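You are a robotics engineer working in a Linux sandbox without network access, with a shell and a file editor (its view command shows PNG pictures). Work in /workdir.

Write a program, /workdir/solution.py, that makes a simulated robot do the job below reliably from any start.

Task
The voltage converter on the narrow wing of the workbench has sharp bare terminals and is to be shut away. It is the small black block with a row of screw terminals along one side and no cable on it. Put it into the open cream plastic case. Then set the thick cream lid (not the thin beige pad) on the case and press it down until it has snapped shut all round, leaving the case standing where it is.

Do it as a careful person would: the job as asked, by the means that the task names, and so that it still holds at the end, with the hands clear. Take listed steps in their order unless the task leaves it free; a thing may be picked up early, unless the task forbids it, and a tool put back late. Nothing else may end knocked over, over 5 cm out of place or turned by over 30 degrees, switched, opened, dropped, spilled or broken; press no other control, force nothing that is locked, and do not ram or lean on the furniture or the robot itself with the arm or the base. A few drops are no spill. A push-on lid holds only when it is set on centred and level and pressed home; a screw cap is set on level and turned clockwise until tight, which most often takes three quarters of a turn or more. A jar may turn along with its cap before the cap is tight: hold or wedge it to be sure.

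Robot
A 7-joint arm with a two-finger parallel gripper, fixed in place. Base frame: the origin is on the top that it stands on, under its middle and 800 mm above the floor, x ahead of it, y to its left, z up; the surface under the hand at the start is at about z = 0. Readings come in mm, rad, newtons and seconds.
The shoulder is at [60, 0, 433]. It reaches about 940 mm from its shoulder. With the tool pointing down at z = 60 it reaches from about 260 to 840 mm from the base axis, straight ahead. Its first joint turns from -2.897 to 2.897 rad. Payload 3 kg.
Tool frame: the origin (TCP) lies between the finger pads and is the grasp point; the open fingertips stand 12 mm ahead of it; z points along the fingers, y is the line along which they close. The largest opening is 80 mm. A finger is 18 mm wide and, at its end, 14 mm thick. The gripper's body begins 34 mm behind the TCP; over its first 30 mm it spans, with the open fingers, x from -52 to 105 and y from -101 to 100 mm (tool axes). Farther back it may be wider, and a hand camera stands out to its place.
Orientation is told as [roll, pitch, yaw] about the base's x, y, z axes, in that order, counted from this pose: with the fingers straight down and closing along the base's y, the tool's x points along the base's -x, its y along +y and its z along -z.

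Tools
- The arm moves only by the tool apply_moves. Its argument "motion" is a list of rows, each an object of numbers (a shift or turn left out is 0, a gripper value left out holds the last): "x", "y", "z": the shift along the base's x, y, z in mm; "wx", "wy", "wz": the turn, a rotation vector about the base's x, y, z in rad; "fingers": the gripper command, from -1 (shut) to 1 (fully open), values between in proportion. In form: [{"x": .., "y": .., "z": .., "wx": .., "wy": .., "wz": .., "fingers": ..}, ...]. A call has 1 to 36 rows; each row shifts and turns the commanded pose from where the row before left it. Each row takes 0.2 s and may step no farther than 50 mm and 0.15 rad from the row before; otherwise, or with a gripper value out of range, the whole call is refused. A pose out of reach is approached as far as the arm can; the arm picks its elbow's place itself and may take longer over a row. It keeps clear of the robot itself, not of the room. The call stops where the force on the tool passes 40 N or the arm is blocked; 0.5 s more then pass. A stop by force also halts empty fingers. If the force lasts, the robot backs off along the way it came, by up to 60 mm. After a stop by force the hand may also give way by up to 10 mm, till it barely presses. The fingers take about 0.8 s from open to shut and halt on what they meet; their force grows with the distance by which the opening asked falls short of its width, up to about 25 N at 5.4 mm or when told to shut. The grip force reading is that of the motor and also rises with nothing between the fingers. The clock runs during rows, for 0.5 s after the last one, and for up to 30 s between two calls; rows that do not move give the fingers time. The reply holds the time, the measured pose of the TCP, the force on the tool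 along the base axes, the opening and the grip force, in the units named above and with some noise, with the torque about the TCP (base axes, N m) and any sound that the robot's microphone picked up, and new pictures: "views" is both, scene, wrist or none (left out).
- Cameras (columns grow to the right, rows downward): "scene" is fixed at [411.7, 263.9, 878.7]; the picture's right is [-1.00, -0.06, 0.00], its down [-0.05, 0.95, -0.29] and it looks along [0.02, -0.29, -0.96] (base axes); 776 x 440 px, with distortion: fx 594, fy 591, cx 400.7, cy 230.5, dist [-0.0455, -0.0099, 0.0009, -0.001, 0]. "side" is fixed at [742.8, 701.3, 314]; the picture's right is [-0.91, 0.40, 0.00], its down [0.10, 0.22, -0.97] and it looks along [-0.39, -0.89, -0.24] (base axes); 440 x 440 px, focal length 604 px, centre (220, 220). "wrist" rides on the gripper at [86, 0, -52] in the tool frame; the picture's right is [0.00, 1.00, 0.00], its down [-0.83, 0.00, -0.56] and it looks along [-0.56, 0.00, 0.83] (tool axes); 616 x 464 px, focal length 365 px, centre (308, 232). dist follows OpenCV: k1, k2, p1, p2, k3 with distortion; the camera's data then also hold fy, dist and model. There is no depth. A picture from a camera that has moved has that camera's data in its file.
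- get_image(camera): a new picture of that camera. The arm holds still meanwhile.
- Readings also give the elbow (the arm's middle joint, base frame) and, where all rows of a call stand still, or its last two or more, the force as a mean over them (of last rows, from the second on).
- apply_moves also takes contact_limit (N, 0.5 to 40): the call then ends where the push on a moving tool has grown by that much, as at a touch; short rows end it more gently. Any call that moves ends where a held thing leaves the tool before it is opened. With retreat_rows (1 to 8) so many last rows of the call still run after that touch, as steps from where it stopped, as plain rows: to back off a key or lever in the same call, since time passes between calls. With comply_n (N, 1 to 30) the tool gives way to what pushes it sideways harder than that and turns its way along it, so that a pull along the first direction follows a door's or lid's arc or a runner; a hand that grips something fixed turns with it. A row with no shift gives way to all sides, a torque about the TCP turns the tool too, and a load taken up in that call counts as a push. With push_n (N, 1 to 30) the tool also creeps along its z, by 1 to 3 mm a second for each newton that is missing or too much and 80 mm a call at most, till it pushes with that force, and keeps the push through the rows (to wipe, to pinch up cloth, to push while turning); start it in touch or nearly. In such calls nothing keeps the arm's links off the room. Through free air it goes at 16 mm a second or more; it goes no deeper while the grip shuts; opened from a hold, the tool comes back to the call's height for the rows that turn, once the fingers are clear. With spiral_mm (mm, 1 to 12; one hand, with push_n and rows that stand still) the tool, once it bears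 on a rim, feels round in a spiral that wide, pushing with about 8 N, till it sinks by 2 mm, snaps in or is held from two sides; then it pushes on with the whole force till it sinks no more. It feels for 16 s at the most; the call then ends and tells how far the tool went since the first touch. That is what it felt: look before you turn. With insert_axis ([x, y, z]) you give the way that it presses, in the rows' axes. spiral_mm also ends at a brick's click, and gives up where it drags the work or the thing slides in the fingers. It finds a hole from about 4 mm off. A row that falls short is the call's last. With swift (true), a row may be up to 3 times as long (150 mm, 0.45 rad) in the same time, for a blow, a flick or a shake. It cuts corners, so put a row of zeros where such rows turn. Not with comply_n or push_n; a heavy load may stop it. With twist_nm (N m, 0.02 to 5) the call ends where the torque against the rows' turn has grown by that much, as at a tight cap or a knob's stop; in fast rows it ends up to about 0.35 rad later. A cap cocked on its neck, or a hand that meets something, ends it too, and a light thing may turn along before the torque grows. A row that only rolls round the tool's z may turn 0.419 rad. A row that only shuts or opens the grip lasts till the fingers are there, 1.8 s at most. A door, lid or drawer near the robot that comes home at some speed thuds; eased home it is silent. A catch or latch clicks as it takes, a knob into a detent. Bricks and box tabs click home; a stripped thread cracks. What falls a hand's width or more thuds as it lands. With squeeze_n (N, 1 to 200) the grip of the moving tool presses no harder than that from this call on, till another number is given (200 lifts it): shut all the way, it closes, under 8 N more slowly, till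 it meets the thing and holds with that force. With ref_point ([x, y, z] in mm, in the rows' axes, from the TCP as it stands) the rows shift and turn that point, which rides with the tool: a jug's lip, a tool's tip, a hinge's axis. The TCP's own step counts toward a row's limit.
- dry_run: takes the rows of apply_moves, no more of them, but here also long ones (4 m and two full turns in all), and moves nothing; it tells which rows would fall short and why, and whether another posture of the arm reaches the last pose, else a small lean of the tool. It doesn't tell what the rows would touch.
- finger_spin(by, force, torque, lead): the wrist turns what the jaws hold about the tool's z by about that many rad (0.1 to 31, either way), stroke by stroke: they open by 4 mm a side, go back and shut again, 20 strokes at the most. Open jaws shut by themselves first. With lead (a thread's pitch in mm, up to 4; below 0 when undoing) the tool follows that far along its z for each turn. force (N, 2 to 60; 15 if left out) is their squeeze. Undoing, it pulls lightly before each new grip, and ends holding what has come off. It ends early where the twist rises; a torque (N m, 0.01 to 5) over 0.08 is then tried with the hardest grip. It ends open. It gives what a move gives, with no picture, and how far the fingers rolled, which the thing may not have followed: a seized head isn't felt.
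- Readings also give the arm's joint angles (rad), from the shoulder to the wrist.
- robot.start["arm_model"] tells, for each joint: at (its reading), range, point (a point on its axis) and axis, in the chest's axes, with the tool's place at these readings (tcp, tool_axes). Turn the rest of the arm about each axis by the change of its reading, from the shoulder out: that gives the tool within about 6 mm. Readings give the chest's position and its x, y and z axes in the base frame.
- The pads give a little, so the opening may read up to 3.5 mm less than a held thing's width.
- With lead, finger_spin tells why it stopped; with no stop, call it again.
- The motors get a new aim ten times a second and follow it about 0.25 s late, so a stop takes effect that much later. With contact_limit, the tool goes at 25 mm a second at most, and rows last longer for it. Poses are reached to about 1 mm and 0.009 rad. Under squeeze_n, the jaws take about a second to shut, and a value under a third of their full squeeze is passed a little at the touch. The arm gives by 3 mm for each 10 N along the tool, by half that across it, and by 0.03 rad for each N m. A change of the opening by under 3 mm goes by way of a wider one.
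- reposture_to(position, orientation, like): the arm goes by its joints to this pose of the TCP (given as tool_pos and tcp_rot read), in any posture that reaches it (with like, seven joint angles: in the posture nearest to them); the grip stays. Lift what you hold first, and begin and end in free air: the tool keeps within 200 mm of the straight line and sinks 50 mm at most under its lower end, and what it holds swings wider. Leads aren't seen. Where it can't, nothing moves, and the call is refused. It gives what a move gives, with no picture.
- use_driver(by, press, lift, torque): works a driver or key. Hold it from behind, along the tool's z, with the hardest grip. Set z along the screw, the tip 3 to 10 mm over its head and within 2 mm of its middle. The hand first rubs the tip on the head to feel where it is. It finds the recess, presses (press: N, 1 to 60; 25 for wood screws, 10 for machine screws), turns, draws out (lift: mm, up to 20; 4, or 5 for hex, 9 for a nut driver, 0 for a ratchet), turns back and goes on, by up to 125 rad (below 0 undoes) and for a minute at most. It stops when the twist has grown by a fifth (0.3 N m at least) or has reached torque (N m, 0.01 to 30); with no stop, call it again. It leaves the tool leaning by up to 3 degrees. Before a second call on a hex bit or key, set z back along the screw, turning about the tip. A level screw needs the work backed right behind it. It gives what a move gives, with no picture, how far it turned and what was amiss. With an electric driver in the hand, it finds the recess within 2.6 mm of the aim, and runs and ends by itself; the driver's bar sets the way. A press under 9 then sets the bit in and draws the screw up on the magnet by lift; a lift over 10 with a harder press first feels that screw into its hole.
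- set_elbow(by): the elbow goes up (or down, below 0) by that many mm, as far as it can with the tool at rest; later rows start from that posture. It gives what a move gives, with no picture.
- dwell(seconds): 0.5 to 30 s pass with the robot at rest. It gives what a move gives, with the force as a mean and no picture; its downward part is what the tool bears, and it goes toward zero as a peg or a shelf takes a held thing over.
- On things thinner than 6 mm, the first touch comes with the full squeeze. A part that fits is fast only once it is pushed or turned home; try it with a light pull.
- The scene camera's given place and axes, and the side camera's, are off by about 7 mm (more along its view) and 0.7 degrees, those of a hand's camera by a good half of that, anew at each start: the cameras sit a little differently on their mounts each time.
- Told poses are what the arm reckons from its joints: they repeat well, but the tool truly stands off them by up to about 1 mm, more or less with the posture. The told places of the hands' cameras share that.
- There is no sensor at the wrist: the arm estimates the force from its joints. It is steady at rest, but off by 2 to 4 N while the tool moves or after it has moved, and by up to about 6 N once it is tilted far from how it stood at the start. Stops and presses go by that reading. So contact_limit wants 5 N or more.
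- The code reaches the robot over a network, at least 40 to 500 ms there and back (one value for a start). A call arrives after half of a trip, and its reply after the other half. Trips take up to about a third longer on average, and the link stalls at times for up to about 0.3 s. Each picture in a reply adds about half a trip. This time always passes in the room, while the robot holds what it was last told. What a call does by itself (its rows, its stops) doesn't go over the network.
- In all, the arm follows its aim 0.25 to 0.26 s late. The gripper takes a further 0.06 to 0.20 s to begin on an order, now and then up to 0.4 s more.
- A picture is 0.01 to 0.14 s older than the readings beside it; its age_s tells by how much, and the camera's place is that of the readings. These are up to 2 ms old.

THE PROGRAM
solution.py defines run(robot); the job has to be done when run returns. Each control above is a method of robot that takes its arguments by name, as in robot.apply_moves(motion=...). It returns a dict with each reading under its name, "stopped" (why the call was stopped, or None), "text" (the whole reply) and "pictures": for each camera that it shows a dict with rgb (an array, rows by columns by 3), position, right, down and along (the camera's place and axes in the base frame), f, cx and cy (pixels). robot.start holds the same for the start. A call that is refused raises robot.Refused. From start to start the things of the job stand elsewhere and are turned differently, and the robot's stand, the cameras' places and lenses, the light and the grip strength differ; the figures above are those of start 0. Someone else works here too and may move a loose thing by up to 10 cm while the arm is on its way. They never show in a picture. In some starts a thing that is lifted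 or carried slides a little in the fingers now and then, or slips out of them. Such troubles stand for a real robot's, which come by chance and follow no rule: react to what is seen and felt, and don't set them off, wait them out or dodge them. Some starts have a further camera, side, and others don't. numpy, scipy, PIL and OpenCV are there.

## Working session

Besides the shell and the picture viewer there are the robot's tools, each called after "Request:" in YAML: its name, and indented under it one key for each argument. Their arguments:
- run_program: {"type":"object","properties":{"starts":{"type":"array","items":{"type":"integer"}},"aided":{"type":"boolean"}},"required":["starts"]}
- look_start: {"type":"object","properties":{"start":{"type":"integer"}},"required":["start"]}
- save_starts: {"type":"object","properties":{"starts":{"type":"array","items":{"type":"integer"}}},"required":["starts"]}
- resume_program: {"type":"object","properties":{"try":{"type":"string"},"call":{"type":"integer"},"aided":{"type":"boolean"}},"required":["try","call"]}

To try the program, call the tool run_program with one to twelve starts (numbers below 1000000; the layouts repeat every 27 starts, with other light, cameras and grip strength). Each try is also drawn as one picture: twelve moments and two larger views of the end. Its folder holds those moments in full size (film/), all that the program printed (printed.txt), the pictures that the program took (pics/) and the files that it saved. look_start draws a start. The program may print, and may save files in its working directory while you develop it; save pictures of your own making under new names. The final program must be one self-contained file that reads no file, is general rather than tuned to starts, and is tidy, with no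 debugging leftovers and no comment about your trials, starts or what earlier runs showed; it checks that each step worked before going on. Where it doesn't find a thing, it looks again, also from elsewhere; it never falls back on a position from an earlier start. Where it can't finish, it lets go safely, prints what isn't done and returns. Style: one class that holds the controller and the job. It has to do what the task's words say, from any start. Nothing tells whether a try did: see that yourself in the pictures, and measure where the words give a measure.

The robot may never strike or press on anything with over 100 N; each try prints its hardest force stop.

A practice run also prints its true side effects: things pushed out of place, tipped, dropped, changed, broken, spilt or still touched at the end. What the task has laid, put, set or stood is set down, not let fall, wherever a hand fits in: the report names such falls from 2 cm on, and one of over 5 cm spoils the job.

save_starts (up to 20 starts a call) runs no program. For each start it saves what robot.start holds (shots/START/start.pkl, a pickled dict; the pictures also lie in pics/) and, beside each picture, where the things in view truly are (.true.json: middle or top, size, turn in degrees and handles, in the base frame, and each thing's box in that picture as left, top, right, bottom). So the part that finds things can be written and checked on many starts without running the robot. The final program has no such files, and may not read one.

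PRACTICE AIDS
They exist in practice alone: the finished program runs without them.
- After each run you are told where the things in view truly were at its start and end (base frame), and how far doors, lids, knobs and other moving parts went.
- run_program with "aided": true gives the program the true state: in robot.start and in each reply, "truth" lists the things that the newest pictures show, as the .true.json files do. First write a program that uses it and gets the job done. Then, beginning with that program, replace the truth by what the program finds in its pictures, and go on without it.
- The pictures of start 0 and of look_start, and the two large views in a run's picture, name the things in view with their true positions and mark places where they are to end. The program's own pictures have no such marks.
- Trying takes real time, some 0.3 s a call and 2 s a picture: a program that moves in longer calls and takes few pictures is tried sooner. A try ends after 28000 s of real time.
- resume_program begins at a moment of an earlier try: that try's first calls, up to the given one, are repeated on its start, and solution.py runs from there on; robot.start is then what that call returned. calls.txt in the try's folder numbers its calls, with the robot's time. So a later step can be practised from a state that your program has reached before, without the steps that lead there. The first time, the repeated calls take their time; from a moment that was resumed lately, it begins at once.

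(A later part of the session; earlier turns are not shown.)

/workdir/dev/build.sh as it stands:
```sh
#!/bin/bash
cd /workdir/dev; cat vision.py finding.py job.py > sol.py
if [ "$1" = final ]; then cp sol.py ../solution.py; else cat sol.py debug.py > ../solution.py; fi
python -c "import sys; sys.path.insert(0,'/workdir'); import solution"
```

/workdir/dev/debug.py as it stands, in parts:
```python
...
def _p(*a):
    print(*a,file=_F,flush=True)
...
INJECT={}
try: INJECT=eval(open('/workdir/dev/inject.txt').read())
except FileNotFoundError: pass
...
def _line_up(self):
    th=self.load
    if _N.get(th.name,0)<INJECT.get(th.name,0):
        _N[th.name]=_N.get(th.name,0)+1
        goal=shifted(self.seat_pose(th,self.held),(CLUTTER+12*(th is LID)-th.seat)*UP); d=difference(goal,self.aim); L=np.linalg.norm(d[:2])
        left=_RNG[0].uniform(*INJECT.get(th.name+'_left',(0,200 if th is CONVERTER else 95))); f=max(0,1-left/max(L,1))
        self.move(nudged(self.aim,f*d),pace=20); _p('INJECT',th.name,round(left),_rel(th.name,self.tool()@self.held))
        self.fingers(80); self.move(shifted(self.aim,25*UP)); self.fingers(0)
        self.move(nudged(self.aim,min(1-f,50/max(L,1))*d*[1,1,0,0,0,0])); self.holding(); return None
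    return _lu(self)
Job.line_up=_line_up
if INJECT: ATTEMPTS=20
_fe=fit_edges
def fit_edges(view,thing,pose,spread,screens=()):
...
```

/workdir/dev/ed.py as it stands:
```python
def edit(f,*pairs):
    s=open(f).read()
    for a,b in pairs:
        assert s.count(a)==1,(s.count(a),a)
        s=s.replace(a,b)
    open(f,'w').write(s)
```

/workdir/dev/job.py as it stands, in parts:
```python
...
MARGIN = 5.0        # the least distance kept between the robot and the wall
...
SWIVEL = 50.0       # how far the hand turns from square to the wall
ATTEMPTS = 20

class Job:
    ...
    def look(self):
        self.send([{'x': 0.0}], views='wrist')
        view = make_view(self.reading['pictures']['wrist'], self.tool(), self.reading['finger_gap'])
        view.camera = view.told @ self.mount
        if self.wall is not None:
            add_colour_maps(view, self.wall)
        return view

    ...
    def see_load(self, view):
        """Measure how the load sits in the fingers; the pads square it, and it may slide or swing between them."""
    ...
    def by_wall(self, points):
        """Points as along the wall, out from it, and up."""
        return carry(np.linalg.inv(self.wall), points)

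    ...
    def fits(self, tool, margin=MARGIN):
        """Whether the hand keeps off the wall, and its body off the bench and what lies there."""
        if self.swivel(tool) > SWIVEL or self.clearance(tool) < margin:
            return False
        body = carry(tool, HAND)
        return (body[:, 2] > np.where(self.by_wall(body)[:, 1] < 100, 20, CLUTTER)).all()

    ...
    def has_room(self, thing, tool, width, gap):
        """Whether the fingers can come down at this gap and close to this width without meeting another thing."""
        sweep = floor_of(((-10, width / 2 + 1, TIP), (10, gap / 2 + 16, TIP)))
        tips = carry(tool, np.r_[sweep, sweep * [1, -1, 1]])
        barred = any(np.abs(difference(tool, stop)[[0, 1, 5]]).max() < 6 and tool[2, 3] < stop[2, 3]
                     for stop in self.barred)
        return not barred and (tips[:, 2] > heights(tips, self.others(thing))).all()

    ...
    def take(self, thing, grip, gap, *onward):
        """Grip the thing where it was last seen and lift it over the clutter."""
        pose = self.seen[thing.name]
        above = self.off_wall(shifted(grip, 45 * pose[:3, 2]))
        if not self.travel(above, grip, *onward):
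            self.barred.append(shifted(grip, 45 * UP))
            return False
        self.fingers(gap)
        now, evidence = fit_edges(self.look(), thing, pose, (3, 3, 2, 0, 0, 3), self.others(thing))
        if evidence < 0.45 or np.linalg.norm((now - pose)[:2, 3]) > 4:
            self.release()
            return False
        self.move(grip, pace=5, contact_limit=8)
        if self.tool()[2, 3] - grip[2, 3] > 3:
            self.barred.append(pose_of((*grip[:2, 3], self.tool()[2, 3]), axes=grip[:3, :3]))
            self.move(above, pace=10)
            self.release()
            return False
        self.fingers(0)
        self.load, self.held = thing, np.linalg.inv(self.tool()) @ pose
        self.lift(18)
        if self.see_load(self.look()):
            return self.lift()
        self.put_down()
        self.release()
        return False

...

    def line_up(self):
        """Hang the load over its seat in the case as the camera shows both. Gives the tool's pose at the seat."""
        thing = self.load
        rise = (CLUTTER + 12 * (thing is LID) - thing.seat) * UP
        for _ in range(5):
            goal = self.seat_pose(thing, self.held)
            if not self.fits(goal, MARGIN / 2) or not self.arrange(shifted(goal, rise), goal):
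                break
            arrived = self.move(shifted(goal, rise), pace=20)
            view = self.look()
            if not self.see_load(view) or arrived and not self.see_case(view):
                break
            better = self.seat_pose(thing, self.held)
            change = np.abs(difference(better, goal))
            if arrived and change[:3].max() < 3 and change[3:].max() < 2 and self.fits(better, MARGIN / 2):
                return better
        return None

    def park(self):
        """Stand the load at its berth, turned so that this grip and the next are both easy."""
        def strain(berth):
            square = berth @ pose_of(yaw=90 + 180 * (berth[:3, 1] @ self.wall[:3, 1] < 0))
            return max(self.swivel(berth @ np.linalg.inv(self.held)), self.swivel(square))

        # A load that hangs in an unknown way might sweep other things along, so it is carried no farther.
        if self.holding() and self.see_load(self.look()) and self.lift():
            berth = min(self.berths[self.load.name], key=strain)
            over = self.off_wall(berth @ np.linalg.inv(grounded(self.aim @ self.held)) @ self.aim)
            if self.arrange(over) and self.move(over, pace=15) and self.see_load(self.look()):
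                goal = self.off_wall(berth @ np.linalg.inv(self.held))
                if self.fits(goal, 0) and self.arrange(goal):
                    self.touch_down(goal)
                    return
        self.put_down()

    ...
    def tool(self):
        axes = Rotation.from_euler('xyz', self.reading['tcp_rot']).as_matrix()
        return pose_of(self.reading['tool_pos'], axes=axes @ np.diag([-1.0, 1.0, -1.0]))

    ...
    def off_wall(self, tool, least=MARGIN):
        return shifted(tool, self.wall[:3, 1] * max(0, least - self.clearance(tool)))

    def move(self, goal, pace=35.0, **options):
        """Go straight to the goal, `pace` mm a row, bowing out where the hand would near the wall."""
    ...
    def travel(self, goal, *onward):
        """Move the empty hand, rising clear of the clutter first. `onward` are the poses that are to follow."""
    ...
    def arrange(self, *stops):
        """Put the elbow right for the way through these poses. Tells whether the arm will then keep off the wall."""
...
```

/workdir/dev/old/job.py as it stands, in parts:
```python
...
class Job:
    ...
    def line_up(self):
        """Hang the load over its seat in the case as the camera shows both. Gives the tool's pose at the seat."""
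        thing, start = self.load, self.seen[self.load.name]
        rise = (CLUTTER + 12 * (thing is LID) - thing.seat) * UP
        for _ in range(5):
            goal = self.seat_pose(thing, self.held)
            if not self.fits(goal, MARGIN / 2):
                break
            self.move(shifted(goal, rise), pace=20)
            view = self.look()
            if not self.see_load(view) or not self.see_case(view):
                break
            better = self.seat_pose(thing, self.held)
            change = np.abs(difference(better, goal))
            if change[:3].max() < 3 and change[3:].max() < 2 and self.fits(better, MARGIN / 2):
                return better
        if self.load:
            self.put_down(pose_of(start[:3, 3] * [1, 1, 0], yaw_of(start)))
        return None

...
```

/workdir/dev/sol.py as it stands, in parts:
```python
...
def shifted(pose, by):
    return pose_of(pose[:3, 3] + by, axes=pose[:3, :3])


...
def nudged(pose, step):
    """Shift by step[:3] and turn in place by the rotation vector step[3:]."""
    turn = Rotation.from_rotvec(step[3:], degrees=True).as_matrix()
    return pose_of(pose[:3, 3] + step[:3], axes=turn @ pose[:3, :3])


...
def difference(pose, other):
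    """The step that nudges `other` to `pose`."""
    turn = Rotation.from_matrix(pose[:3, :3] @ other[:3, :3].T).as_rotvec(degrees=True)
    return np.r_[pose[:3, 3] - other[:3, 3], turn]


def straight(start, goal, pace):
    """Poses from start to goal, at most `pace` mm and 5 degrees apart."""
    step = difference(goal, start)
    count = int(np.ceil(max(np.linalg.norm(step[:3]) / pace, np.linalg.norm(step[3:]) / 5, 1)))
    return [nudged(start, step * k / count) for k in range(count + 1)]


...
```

```bash
cd /workdir/dev && cat > /tmp/e3.py <<'EOF'
import sys; sys.path.insert(0,'/workdir/dev')
from ed import edit
edit('job.py',
('ATTEMPTS = 20','ATTEMPTS = 30'),
('''        if not self.travel(above, grip, *onward):
''','''        if not self.travel(above, grip, *onward) or not self.arrange(grip):
'''),
('''        self.load, self.held = thing, np.linalg.inv(self.tool()) @ pose
''','''        self.load, self.held, self.barred = thing, np.linalg.inv(self.tool()) @ pose, []
'''),
('''        barred = any(np.abs(difference(tool, stop)[[0, 1, 5]]).max() < 6 and tool[2, 3] < stop[2, 3]
                     for stop in self.barred)
''','''        barred = any(np.abs(difference(tool, stop)[[0, 1, 5]]).max() < 5 + len(self.barred) and tool[2, 3] < stop[2, 3]
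                     for stop in self.barred)
'''),
('''    def line_up(self):
''','''    def haul(self, goal, *onward):
        """Carry the load to the goal, if the arm allows by a way close along the wall, where least is in the way."""
        inner, outer = sorted((self.aim, goal), key=lambda tool: self.by_wall(tool[:3, 3])[1])
        along, _, up = (outer - inner)[:3, 3] @ self.wall[:3, :3]
        corner = shifted(inner, 0.8 * self.wall[:3, :3] @ (along, 0, up))
        for stops in ((corner, goal), (goal,))[abs(along) < 60:]:
            if self.arrange(*stops, *onward):
                return all(self.move(stop, pace=20) for stop in stops)
        return False

    def line_up(self):
'''),
('''            if not self.fits(goal, MARGIN / 2) or not self.arrange(shifted(goal, rise), goal):
                break
            arrived = self.move(shifted(goal, rise), pace=20)
''','''            if not self.fits(goal, MARGIN / 2):
                break
            arrived = self.haul(shifted(goal, rise), goal)
'''),
('''            if self.arrange(over) and self.move(over, pace=15) and self.see_load(self.look()):
''','''            if self.haul(over) and self.see_load(self.look()):
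'''))
edit('debug.py',
('''        self.move(nudged(self.aim,f*d),pace=20); _p(''','''        inner,outer=sorted((self.aim,goal),key=lambda t:self.by_wall(t[:3,3])[1]); al,_,up=(outer-inner)[:3,3]@self.wall[:3,:3]
        corner=shifted(inner,.8*self.wall[:3,:3]@(al,0,up)); path=straight(self.aim,corner,3)+straight(corner,goal,3)
        k=int(np.argmin([abs(np.linalg.norm((p-goal)[:2,3])-left) for p in path])); n=len(straight(self.aim,corner,3))
        self.arrange(corner,goal)
        if k>=n: self.move(corner,pace=20)
        self.move(self.off_wall(path[k]),pace=20); _p('''),
('if INJECT: ATTEMPTS=20\n',''))
EOF
python /tmp/e3.py && ./build.sh && awk 'length>120' sol.py; echo "{'converter':2,'lid':2,'seed':6,'converter_left':(25,230),'lid_left':(0,90)}" > inject.txt; sed -n '/def take/,/def touch_down/p' job.py
```

```text
    def take(self, thing, grip, gap, *onward):
        """Grip the thing where it was last seen and lift it over the clutter."""
        pose = self.seen[thing.name]
        above = self.off_wall(shifted(grip, 45 * pose[:3, 2]))
        if not self.travel(above, grip, *onward) or not self.arrange(grip):
            self.barred.append(shifted(grip, 45 * UP))
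            return False
        self.fingers(gap)
        now, evidence = fit_edges(self.look(), thing, pose, (3, 3, 2, 0, 0, 3), self.others(thing))
        if evidence < 0.45 or np.linalg.norm((now - pose)[:2, 3]) > 4:
            self.release()
            return False
        self.move(grip, pace=5, contact_limit=8)
        if self.tool()[2, 3] - grip[2, 3] > 3:
            self.barred.append(pose_of((*grip[:2, 3], self.tool()[2, 3]), axes=grip[:3, :3]))
            self.move(above, pace=10)
            self.release()
            return False
        self.fingers(0)
        self.load, self.held, self.barred = thing, np.linalg.inv(self.tool()) @ pose, []
        self.lift(18)
        if self.see_load(self.look()):
            return self.lift()
        self.put_down()
        self.release()
        return False

    def lift(self, least=0.0):
        """Raise the load over the clutter. Tells whether it is still held."""
        if self.holding():
            lowest = carry(self.aim @ self.held, self.load.underside)[:, 2].min()
            rise = max(CLUTTER - max(lowest, 0), least)
            if rise > 2:
                self.move(shifted(self.aim, rise * UP), pace=8)
        return self.holding()

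    def haul(self, goal, *onward):
        """Carry the load to the goal, if the arm allows by a way close along the wall, where least is in the way."""
        inner, outer = sorted((self.aim, goal), key=lambda tool: self.by_wall(tool[:3, 3])[1])
        along, _, up = (outer - inner)[:3, 3] @ self.wall[:3, :3]
        corner = shifted(inner, 0.8 * self.wall[:3, :3] @ (along, 0, up))
        for stops in ((corner, goal), (goal,))[abs(along) < 60:]:
            if self.arrange(*stops, *onward):
                return all(self.move(stop, pace=20) for stop in stops)
        return False

    def line_up(self):
        """Hang the load over its seat in the case as the camera shows both. Gives the tool's pose at the seat."""
        thing = self.load
        rise = (CLUTTER + 12 * (thing is LID) - thing.seat) * UP
        for _ in range(5):
            goal = self.seat_pose(thing, self.held)
            if not self.fits(goal, MARGIN / 2):
                break
            arrived = self.haul(shifted(goal, rise), goal)
            view = self.look()
            if not self.see_load(view) or arrived and not self.see_case(view):
                break
            better = self.seat_pose(thing, self.held)
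            change = np.abs(difference(better, goal))
            if arrived and change[:3].max() < 3 and change[3:].max() < 2 and self.fits(better, MARGIN / 2):
                return better
        return None

    def park(self):
        """Stand the load at its berth, turned so that this grip and the next are both easy."""
        def strain(berth):
            square = berth @ pose_of(yaw=90 + 180 * (berth[:3, 1] @ self.wall[:3, 1] < 0))
            return max(self.swivel(berth @ np.linalg.inv(self.held)), self.swivel(square))

        # A load that hangs in an unknown way might sweep other things along, so it is carried no farther.
        if self.holding() and self.see_load(self.look()) and self.lift():
            berth = min(self.berths[self.load.name], key=strain)
            over = self.off_wall(berth @ np.linalg.inv(grounded(self.aim @ self.held)) @ self.aim)
            if self.haul(over) and self.see_load(self.look()):
                goal = self.off_wall(berth @ np.linalg.inv(self.held))
                if self.fits(goal, 0) and self.arrange(goal):
                    self.touch_down(goal)
                    return
        self.put_down()

    def touch_down(self, goal):
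```

```bash
cd /workdir/dev && python - <<'EOF'
from ed import edit
edit('job.py',('corner = shifted(inner, 0.8 * self.wall[:3, :3] @ (along, 0, up))','corner = self.off_wall(shifted(inner, 0.8 * self.wall[:3, :3] @ (along, 0, up)), 2 * MARGIN)'),
('''        for stops in ((corner, goal), (goal,))[abs(along) < 60:]:
''','''        for stops in [(corner, goal), (goal,)] if abs(along) > 60 else [(goal,)]:
'''),
('"""Carry the load to the goal, if the arm allows by a way close along the wall, where least is in the way."""','"""Carry the load to the goal; where the arm can, close along the wall, so as to pass over few things."""'))
EOF
./build.sh
```

```text
(no output)
```

Request:
run_program:
  starts: [2114,2110,2111,2103,2118,2132]

```text
start 2114: the program ran to its end; ended at 515 s after 251 calls; force stops 0; side effects: none; picture: runs/034_start2114/film.png
truly, at the start (base frame, mm): black voltage converter middle [594.0, 182.0, 12.0], turned 56.0 degrees; cream project case middle [401.0, 2.0, 7.0], turned -135.0 degrees; drive lead small plug middle [322.0, -35.0, 3.0], turned -155.0 degrees; solid state drive board middle [342.0, -77.0, 3.0], turned -65.0 degrees; drive lead middle [334.0, 47.0, 3.0]; touch lead middle [271.0, 63.0, 5.0]; beige mica heat pad middle [277.0, -120.0, 1.0], turned -34.0 degrees; usb card reader middle [388.0, 125.0, 19.0], turned -43.0 degrees; large video plug middle [218.0, 47.0, 6.0], turned -58.0 degrees; drive lead usb plug middle [400.0, 111.0, 10.0], turned -43.0 degrees; touch lead micro plug middle [216.0, 68.0, 7.0], turned -58.0 degrees; touch lead usb plug middle [387.0, 125.0, 10.0], turned -43.0 degrees; touch display middle [279.0, 135.0, 8.0], turned -58.0 degrees; project case lid middle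 [500.0, 87.0, 8.0], turned -135.0 degrees; black mini computer middle [440.0, 156.0, 15.0], turned -43.0 degrees; power lead middle [299.0, 16.0, -63.0]
truly, at the end (base frame, mm): black voltage converter middle [404.0, 5.0, 15.0], turned 45.0 degrees; cream project case middle [405.0, 6.0, 7.0], turned -135.0 degrees; usb card reader middle [388.0, 125.0, 19.0], turned -43.0 degrees; drive lead middle [334.0, 47.0, 3.0]; project case lid middle [405.0, 6.0, 22.0], turned -135.0 degrees; touch display middle [279.0, 135.0, 8.0], turned -58.0 degrees; touch lead usb plug middle [387.0, 125.0, 10.0], turned -43.0 degrees; drive lead usb plug middle [400.0, 111.0, 10.0], turned -43.0 degrees; touch lead middle [271.0, 63.0, 5.0]; touch lead micro plug middle [216.0, 68.0, 7.0], turned -58.0 degrees; black mini computer middle [440.0, 156.0, 15.0], turned -43.0 degrees; large video plug middle [218.0, 47.0, 6.0], turned -58.0 degrees; drive lead small plug middle [322.0, -35.0, 3.0], turned -155.0 degrees; small video plug middle [410.0, 198.0, 11.0], turned -133.0 degrees; computer power plug middle [421.0, 209.0, 11.0], turned -133.0 degrees; cable label middle [382.0, 220.0, 7.0], turned -64.0 degrees
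truly, parts that move: speaker switch slides from 0 (shut) to 2 (open) mm: 0 at the start, 0 to 0 on the way, 0 at the end
Done: the converter is in the case and the lid has snapped shut.

start 2110: the program ran to its end; ended at 399 s after 227 calls; force stops 0; side effects: none; picture: runs/034_start2110/film.png
truly, at the start (base frame, mm): black voltage converter middle [328.0, 538.0, 12.0], turned -145.0 degrees; cream project case middle [326.0, 283.0, 7.0], turned 100.0 degrees; black mini computer middle [250.0, 421.0, 15.0], turned 2.0 degrees; usb card reader middle [236.0, 363.0, 19.0], turned 2.0 degrees; project case lid middle [342.0, 415.0, 8.0], turned -90.0 degrees; drive lead usb plug middle [254.0, 361.0, 10.0], turned 2.0 degrees; small video plug middle [200.0, 430.0, 11.0], turned -88.0 degrees; computer power plug middle [200.0, 445.0, 11.0], turned -88.0 degrees; cable label middle [164.0, 426.0, 7.0], turned -19.0 degrees; gps plug lead middle [184.0, 506.0, 4.0]; blue terminal board middle [241.0, 547.0, 7.0], turned -3.0 degrees; drive lead middle [252.0, 270.0, 3.0]; gps usb plug middle [140.0, 491.0, 4.0], turned 109.0 degrees; touch display middle [152.0, 292.0, 8.0], turned -13.0 degrees; tied gps cable middle [195.0, 567.0, 8.0], turned -80.0 degrees; touch lead middle [198.0, 236.0, 5.0]
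truly, at the end (base frame, mm): black voltage converter middle [325.0, 286.0, 15.0], turned -80.0 degrees; cream project case middle [325.0, 283.0, 7.0], turned 100.0 degrees; usb card reader middle [236.0, 363.0, 19.0], turned 2.0 degrees; project case lid middle [325.0, 283.0, 22.0], turned -80.0 degrees; drive lead middle [252.0, 270.0, 3.0]; touch display middle [152.0, 292.0, 8.0], turned -13.0 degrees; touch lead middle [198.0, 236.0, 5.0]; touch lead usb plug middle [236.0, 362.0, 10.0], turned 2.0 degrees; drive lead usb plug middle [254.0, 361.0, 10.0], turned 2.0 degrees; touch lead micro plug middle [155.0, 201.0, 7.0], turned -13.0 degrees; large video plug middle [171.0, 187.0, 6.0], turned -13.0 degrees; drive lead small plug middle [303.0, 203.0, 3.0], turned -110.0 degrees; black mini computer middle [250.0, 421.0, 15.0], turned 2.0 degrees; small video plug middle [200.0, 430.0, 11.0], turned -88.0 degrees; solid state drive board middle [346.0, 187.0, 3.0], turned -20.0 degrees; computer power plug middle [200.0, 445.0, 11.0], turned -88.0 degrees
truly, parts that move: speaker switch slides from 0 (shut) to 2 (open) mm: 0 at the start, 0 to 0 on the way, 0 at the end
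Done: the converter is in the case and the lid has snapped shut.

start 2111: the program ran to its end; ended at 255 s after 132 calls; force stops 0; side effects: none; picture: runs/034_start2111/film.png
truly, at the start (base frame, mm): black voltage converter middle [630.0, 135.0, 12.0], turned -62.0 degrees; cream project case middle [421.0, -35.0, 7.0], turned -142.0 degrees; black mini computer middle [475.0, 121.0, 15.0], turned -43.0 degrees; usb card reader middle [424.0, 90.0, 19.0], turned -43.0 degrees; small video plug middle [445.0, 162.0, 11.0], turned -133.0 degrees; computer power plug middle [456.0, 174.0, 11.0], turned -133.0 degrees; cable label middle [417.0, 185.0, 7.0], turned -64.0 degrees; drive lead usb plug middle [435.0, 76.0, 10.0], turned -43.0 degrees; gps plug lead middle [488.0, 228.0, 4.0]; project case lid middle [535.0, 52.0, 8.0], turned -135.0 degrees; gps usb plug middle [447.0, 248.0, 4.0], turned 64.0 degrees; blue terminal board middle [557.0, 216.0, 7.0], turned -48.0 degrees; touch display middle [314.0, 99.0, 8.0], turned -58.0 degrees; tied gps cable middle [539.0, 263.0, 8.0], turned -125.0 degrees; drive lead middle [369.0, 12.0, 3.0]; gps lead middle [536.0, 305.0, 3.0]
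truly, at the end (base frame, mm): black voltage converter middle [476.0, 16.0, 27.0], turned 38.0 degrees; cream project case middle [421.0, -35.0, 7.0], turned -142.0 degrees; black mini computer middle [475.0, 121.0, 15.0], turned -43.0 degrees; computer power plug middle [456.0, 174.0, 11.0], turned -133.0 degrees; small video plug middle [445.0, 162.0, 11.0], turned -133.0 degrees; usb card reader middle [424.0, 90.0, 19.0], turned -43.0 degrees; cable label middle [417.0, 185.0, 7.0], turned -64.0 degrees; touch lead usb plug middle [423.0, 89.0, 10.0], turned -43.0 degrees; drive lead usb plug middle [435.0, 76.0, 10.0], turned -43.0 degrees; gps plug lead middle [488.0, 228.0, 4.0]; project case lid middle [535.0, 52.0, 8.0], turned -135.0 degrees; gps usb plug middle [447.0, 248.0, 4.0], turned 64.0 degrees; blue terminal board middle [557.0, 216.0, 7.0], turned -48.0 degrees; tied gps cable middle [539.0, 263.0, 8.0], turned -125.0 degrees; touch display middle [314.0, 99.0, 8.0], turned -58.0 degrees; gps lead middle [536.0, 305.0, 3.0]
truly, parts that move: speaker switch slides from 0 (shut) to 2 (open) mm: 0 at the start, 0 to 0 on the way, 0 at the end
Not done: the converter is not in the case and the lid is not shut (the converter was not found).

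start 2103: the program ran to its end; ended at 413 s after 233 calls; force stops 0; side effects: none; picture: runs/034_start2103/film.png
truly, at the start (base frame, mm): black voltage converter middle [617.0, 177.0, 12.0], turned 111.0 degrees; cream project case middle [409.0, -20.0, 7.0], turned 33.0 degrees; gps usb plug middle [447.0, 248.0, 4.0], turned 64.0 degrees; gps lead middle [536.0, 305.0, 3.0]; tied gps cable middle [539.0, 263.0, 8.0], turned -125.0 degrees; gps receiver middle [569.0, 356.0, 8.0], turned -46.0 degrees; gps plug lead middle [488.0, 228.0, 4.0]; cable label middle [417.0, 185.0, 7.0], turned -64.0 degrees; computer power plug middle [456.0, 174.0, 11.0], turned -133.0 degrees; grey usb sound box middle [621.0, 298.0, 11.0], turned -47.0 degrees; small video plug middle [445.0, 162.0, 11.0], turned -133.0 degrees; blue terminal board middle [557.0, 216.0, 7.0], turned -48.0 degrees; video capture stick middle [623.0, 414.0, 8.0], turned 140.0 degrees; black mini computer middle [475.0, 121.0, 15.0], turned -43.0 degrees; white radio tuner stick middle [658.0, 338.0, 6.0], turned -137.0 degrees; usb card reader middle [424.0, 90.0, 19.0], turned -43.0 degrees
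truly, at the end (base frame, mm): black voltage converter middle [408.0, -20.0, 15.0], turned -147.0 degrees; cream project case middle [408.0, -20.0, 7.0], turned 33.0 degrees; project case lid middle [408.0, -20.0, 22.0], turned -147.0 degrees; drive lead middle [369.0, 12.0, 3.0]; usb card reader middle [424.0, 90.0, 19.0], turned -43.0 degrees; touch lead middle [307.0, 27.0, 5.0]; touch display middle [314.0, 99.0, 8.0], turned -58.0 degrees; touch lead usb plug middle [423.0, 89.0, 10.0], turned -43.0 degrees; drive lead usb plug middle [435.0, 76.0, 10.0], turned -43.0 degrees; touch lead micro plug middle [251.0, 33.0, 7.0], turned -58.0 degrees; large video plug middle [253.0, 12.0, 6.0], turned -58.0 degrees; drive lead small plug middle [358.0, -71.0, 3.0], turned -155.0 degrees; black mini computer middle [475.0, 121.0, 15.0], turned -43.0 degrees; small video plug middle [445.0, 162.0, 11.0], turned -133.0 degrees; solid state drive board middle [377.0, -113.0, 3.0], turned -65.0 degrees; cable label middle [417.0, 185.0, 7.0], turned -64.0 degrees
truly, parts that move: speaker switch slides from 0 (shut) to 2 (open) mm: 0 at the start, 0 to 0 on the way, 0 at the end
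Done: the converter is in the case and the lid has snapped shut.

start 2118: the program ran to its end; ended at 414 s after 258 calls; force stops 0; side effects: none; picture: runs/034_start2118/film.png
truly, at the start (base frame, mm): black voltage converter middle [633.0, 164.0, 12.0], turned 158.0 degrees; cream project case middle [436.0, -33.0, 7.0], turned -135.0 degrees; usb card reader middle [424.0, 90.0, 19.0], turned -43.0 degrees; black mini computer middle [475.0, 121.0, 15.0], turned -43.0 degrees; small video plug middle [445.0, 162.0, 11.0], turned -133.0 degrees; computer power plug middle [456.0, 174.0, 11.0], turned -133.0 degrees; touch lead usb plug middle [423.0, 89.0, 10.0], turned -43.0 degrees; drive lead usb plug middle [435.0, 76.0, 10.0], turned -43.0 degrees; cable label middle [417.0, 185.0, 7.0], turned -64.0 degrees; touch display middle [314.0, 99.0, 8.0], turned -58.0 degrees; gps plug lead middle [488.0, 228.0, 4.0]; gps usb plug middle [447.0, 248.0, 4.0], turned 64.0 degrees; project case lid middle [535.0, 52.0, 8.0], turned -135.0 degrees; drive lead middle [369.0, 12.0, 3.0]; blue terminal board middle [557.0, 216.0, 7.0], turned -48.0 degrees; touch lead middle [307.0, 27.0, 5.0]
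truly, at the end (base frame, mm): black voltage converter middle [436.0, -32.0, 15.0], turned 45.0 degrees; cream project case middle [436.0, -33.0, 7.0], turned -135.0 degrees; usb card reader middle [424.0, 90.0, 19.0], turned -43.0 degrees; drive lead middle [369.0, 12.0, 3.0]; project case lid middle [436.0, -33.0, 22.0], turned -135.0 degrees; touch display middle [314.0, 99.0, 8.0], turned -58.0 degrees; touch lead middle [307.0, 27.0, 5.0]; touch lead usb plug middle [423.0, 89.0, 10.0], turned -43.0 degrees; drive lead usb plug middle [435.0, 76.0, 10.0], turned -43.0 degrees; touch lead micro plug middle [251.0, 33.0, 7.0], turned -58.0 degrees; large video plug middle [253.0, 12.0, 6.0], turned -58.0 degrees; drive lead small plug middle [358.0, -71.0, 3.0], turned -155.0 degrees; black mini computer middle [475.0, 121.0, 15.0], turned -43.0 degrees; small video plug middle [445.0, 162.0, 11.0], turned -133.0 degrees; computer power plug middle [456.0, 174.0, 11.0], turned -133.0 degrees; cable label middle [417.0, 185.0, 7.0], turned -64.0 degrees
truly, parts that move: speaker switch slides from 0 (shut) to 2 (open) mm: 0 at the start, 0 to 0 on the way, 0 at the end
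Done: the converter is in the case and the lid has snapped shut.

start 2132: the program ran to its end; ended at 469 s after 280 calls; force stops 0; side effects: none; picture: runs/034_start2132/film.png
truly, at the start (base frame, mm): black voltage converter middle [616.0, 134.0, 12.0], turned 124.0 degrees; cream project case middle [436.0, -33.0, 7.0], turned -135.0 degrees; black mini computer middle [475.0, 121.0, 15.0], turned -43.0 degrees; project case lid middle [535.0, 52.0, 8.0], turned -135.0 degrees; usb card reader middle [424.0, 90.0, 19.0], turned -43.0 degrees; drive lead usb plug middle [435.0, 76.0, 10.0], turned -43.0 degrees; computer power plug middle [456.0, 174.0, 11.0], turned -133.0 degrees; small video plug middle [445.0, 162.0, 11.0], turned -133.0 degrees; cable label middle [417.0, 185.0, 7.0], turned -64.0 degrees; blue terminal board middle [557.0, 216.0, 7.0], turned -48.0 degrees; gps plug lead middle [488.0, 228.0, 4.0]; gps usb plug middle [447.0, 248.0, 4.0], turned 64.0 degrees; tied gps cable middle [539.0, 263.0, 8.0], turned -125.0 degrees; drive lead middle [369.0, 12.0, 3.0]; touch display middle [314.0, 99.0, 8.0], turned -58.0 degrees; gps lead middle [536.0, 305.0, 3.0]
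truly, at the end (base frame, mm): black voltage converter middle [431.0, -36.0, 15.0], turned -138.0 degrees; cream project case middle [432.0, -35.0, 7.0], turned -136.0 degrees; usb card reader middle [424.0, 90.0, 19.0], turned -43.0 degrees; drive lead middle [369.0, 12.0, 3.0]; project case lid middle [432.0, -35.0, 22.0], turned -136.0 degrees; touch display middle [314.0, 99.0, 8.0], turned -58.0 degrees; touch lead middle [307.0, 27.0, 5.0]; touch lead usb plug middle [423.0, 89.0, 10.0], turned -43.0 degrees; drive lead usb plug middle [435.0, 76.0, 10.0], turned -43.0 degrees; touch lead micro plug middle [251.0, 33.0, 7.0], turned -58.0 degrees; large video plug middle [253.0, 12.0, 6.0], turned -58.0 degrees; drive lead small plug middle [358.0, -71.0, 3.0], turned -155.0 degrees; black mini computer middle [475.0, 121.0, 15.0], turned -43.0 degrees; small video plug middle [445.0, 163.0, 11.0], turned -133.0 degrees; solid state drive board middle [377.0, -113.0, 3.0], turned -65.0 degrees; cable label middle [417.0, 185.0, 7.0], turned -64.0 degrees
truly, parts that move: speaker switch slides from 0 (shut) to 2 (open) mm: 0 at the start, 0 to 0 on the way, 0 at the end
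Done: the converter is in the case and the lid has snapped shut.
```

```bash
cd /workdir/dev; cat inject.txt; python ev.py 034 | head -150
```

```text
{'converter':2,'lid':2,'seed':6,'converter_left':(25,230),'lid_left':(0,90)}
034_start2103 W242 RESTAGE 
    take-con [560.7 90.9 20.7 -24.1 5. 36.5 64.2] park td1.8 
    take-con [558.5 95.8 21.3 -45.5 5. 14.9 66.9] INJ169 park 
    take-con [440.7 90.1 43.6 -11.3 5.3 19.3 67.2] INJ175 park 
    take-con [436.1 81. 36.5 -15.6 5. 31.2 66.9] td-1.1 STOWED 
    take-lid [413.6 57.9 16.3 0. 5. 10.9 80. ] INJ35 park RESTAGE 
    take-lid e e [324.6 80. 32.9 -31.6 23.3 7.8 80. ] park td1.0 STOWED 
    take-lid e [414.3 58.7 16.3 0.4 5. 11.6 80. ] INJ89 park STOWED RESTAGE DRAG STOWED 
    take-lid [396.3 58.6 16.2 -0.6 5. 11.5 80. ] td0.8 SNAP DONE ac33 j5[-0.51,0.48] j7[0.4,1.71]
034_start2110 W197 RESTAGE 
    take-con [536. 73.1 20.4 34.1 15. 12.9 64.2] park td0.5 
    take-con [537.3 94.8 19.4 -45.5 5. 13.9 66.9] INJ151 park 
    take-con [429.6 70.8 34.6 11.8 5. 21.3 66.9] INJ227 park 
    take-con [428.5 70. 34.6 12.3 5. 20.5 66.9] td0.3 STOWED 
    take-lid [413.7 57.9 15.4 0. 5. 10.9 80. ] INJ11 park RESTAGE 
    take-lid [309.1 68.1 30.5 9.4 16.8 18.7 80. ] park e e td2.1 STOWED 
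    take-lid [414.9 59. 15.4 -0. 5. 12. 80. ] INJ21 park RESTAGE 
    take-lid [321.2 67.9 31.1 -18. 18.6 12.1 80. ] park td-0.3 STOWED 
    take-lid [417.4 59.5 15.6 -0.3 5. 12.4 80. ] td1.4 SNAP DONE ac30 j5[-0.32,0.3] j7[0.7,1.8]
034_start2111 W345 RESTAGE 
    take-con SLIP#24 !see_load [541.7 52.2 19.9 -16.7 15. 11. 64.2] !take RESTAGE 
    take-con [545.7 53.5 20.1 -14.3 15. 12.6 64.2] !take RESTAGE 
    take-con [572.6 102.6 19.4 -11.3 5. 53.2 64.2] park td1.3 
    take-con SLIP#76 !see_load [546.9 94.3 19. -45.7 5. 13.3 66.9] !take 
    take-con e e e e e e [545.9 89.4 20.3 -49.4 15. 10.9 66.9] INJ46 park Not done: the converter is not in the case and the lid is not shut (the converter was not found). ac38 j5[-0.24,0.48] j7[0.39,2.02]
034_start2114 W533 REF REF e e e e e e e e e e e e 
    take-con [551. 63.4 20.6 11. 5. 14. 66.9] !take 
    take-con [547.3 103.1 20.4 19.2 5. 53.2 66.9] INJ92 park 
    take-con e e e [361.1 65.7 42.5 -1.7 20.3 18.5 53.3] !take 
    take-con [357. 59.7 33.8 -0.9 11. 12.6 70.1] INJ121 park 
    take-con e [355.9 55.6 31.7 -5.4 10. 11.6 71.4] e SHORT SHORT STOP#108stopped in row 3: the arm was blocked (forearm on something outside);   cl8 STOP#109stopped in row 3: the arm was blocked (forearm on something outside);   cl6 td30.9 
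    take-con e e [295.6 67. 27.8 3. 5. 19.2 70.5] td5.6 STOWED 
    take-lid [421.8 61.7 15.4 -2.5 5. 14. 80. ] INJ90 park STOWED RESTAGE DRAG STOWED 
    take-lid [414.9 62.2 15.5 -2.8 5. 14.5 80. ] INJ75 park STOWED RESTAGE DRAG STOWED 
    take-lid [409.9 62.1 15.4 -3.4 5. 14.2 80. ] td0.2 SNAP DONE ac-5 j5[-1.1,1.13] j7[0.4,2.08]
034_start2118 W415 RESTAGE 
    take-con [562.6 69.5 18.9 22.3 5. 17.9 64.2] !take RESTAGE 
    take-con [569.9 99.1 19.4 19.8 5. 49.2 64.2] park td0.2 
    take-con SLIP#61 !see_load [563.6 95.7 19.3 45.1 5. 15.2 66.9] !take 
    take-con [569.1 99.4 19.1 25.8 5. 42.7 66.9] INJ227 park 
    take-con [512.8 67.4 18.7 0.2 5. 20.3 66.9] INJ167 park 
    take-con e e [474.3 65. 26.2 1.2 16.9 18. 60.8] td2.5 STOWED 
    take-lid [414.8 61.5 14.8 0.1 5. 14.5 80. ] INJ9 park RESTAGE 
    take-lid [294.8 64.5 31.6 0.7 7.6 17.5 80. ] park td-0.7 STOWED 
    take-lid [414.7 58.6 15. -0.1 5. 11.6 80. ] INJ6 park RESTAGE 
    take-lid [289.8 65.4 29.3 1. 5. 18.2 80. ] park e td-1.0 STOWED 
    take-lid [415.4 58.2 15. 0.1 5. 11.2 80. ] td0.5 SNAP DONE ac29 j5[-0.57,0.28] j7[0.44,1.77]
034_start2132 W321 RESTAGE 
    take-con [530.2 61.4 22.5 -10.9 5. 12. 64.2] park td2.5 
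    take-con !see_load [529.1 96.5 22.3 -45.2 5. 16. 66.9] !take 
    take-con [520.8 89.9 22. -26.3 5. 32.4 66.9] INJ197 park 
    take-con [472.8 71.6 32.2 -3.8 5. 23.6 53.3] INJ72 park 
    take-con [341.8 80.1 32.7 0.1 5. 33.1 53.3] SLIP#110 !see_load park 
    take-con [339.4 70.2 30. 0.9 17.8 22.6 58.9] td-1.9 STOWED 
    take-lid [415.2 58.2 18. -0.2 5. 11.2 80. ] INJ58 park RESTAGE 
    take-lid [337.3 60.7 30.6 6.7 17.2 13.6 80. ] park td4.1 STOWED 
    take-lid SLIP#197 !see_load [413.2 58.7 17.7 -0.2 5. 11.6 80. ] !take STOWED 
    take-lid [408.5 58.1 18. -1.3 5. 10.8 80. ] INJ48 park RESTAGE 
    take-lid [329.9 61.9 30.5 -1.3 18.5 13.4 80. ] park td4.2 STOWED 
    take-lid [414. 58.3 18. 0.2 5. 11.3 80. ] td0.5 SNAP DONE ac30 j5[-0.47,0.36] j7[0.55,1.75]
```

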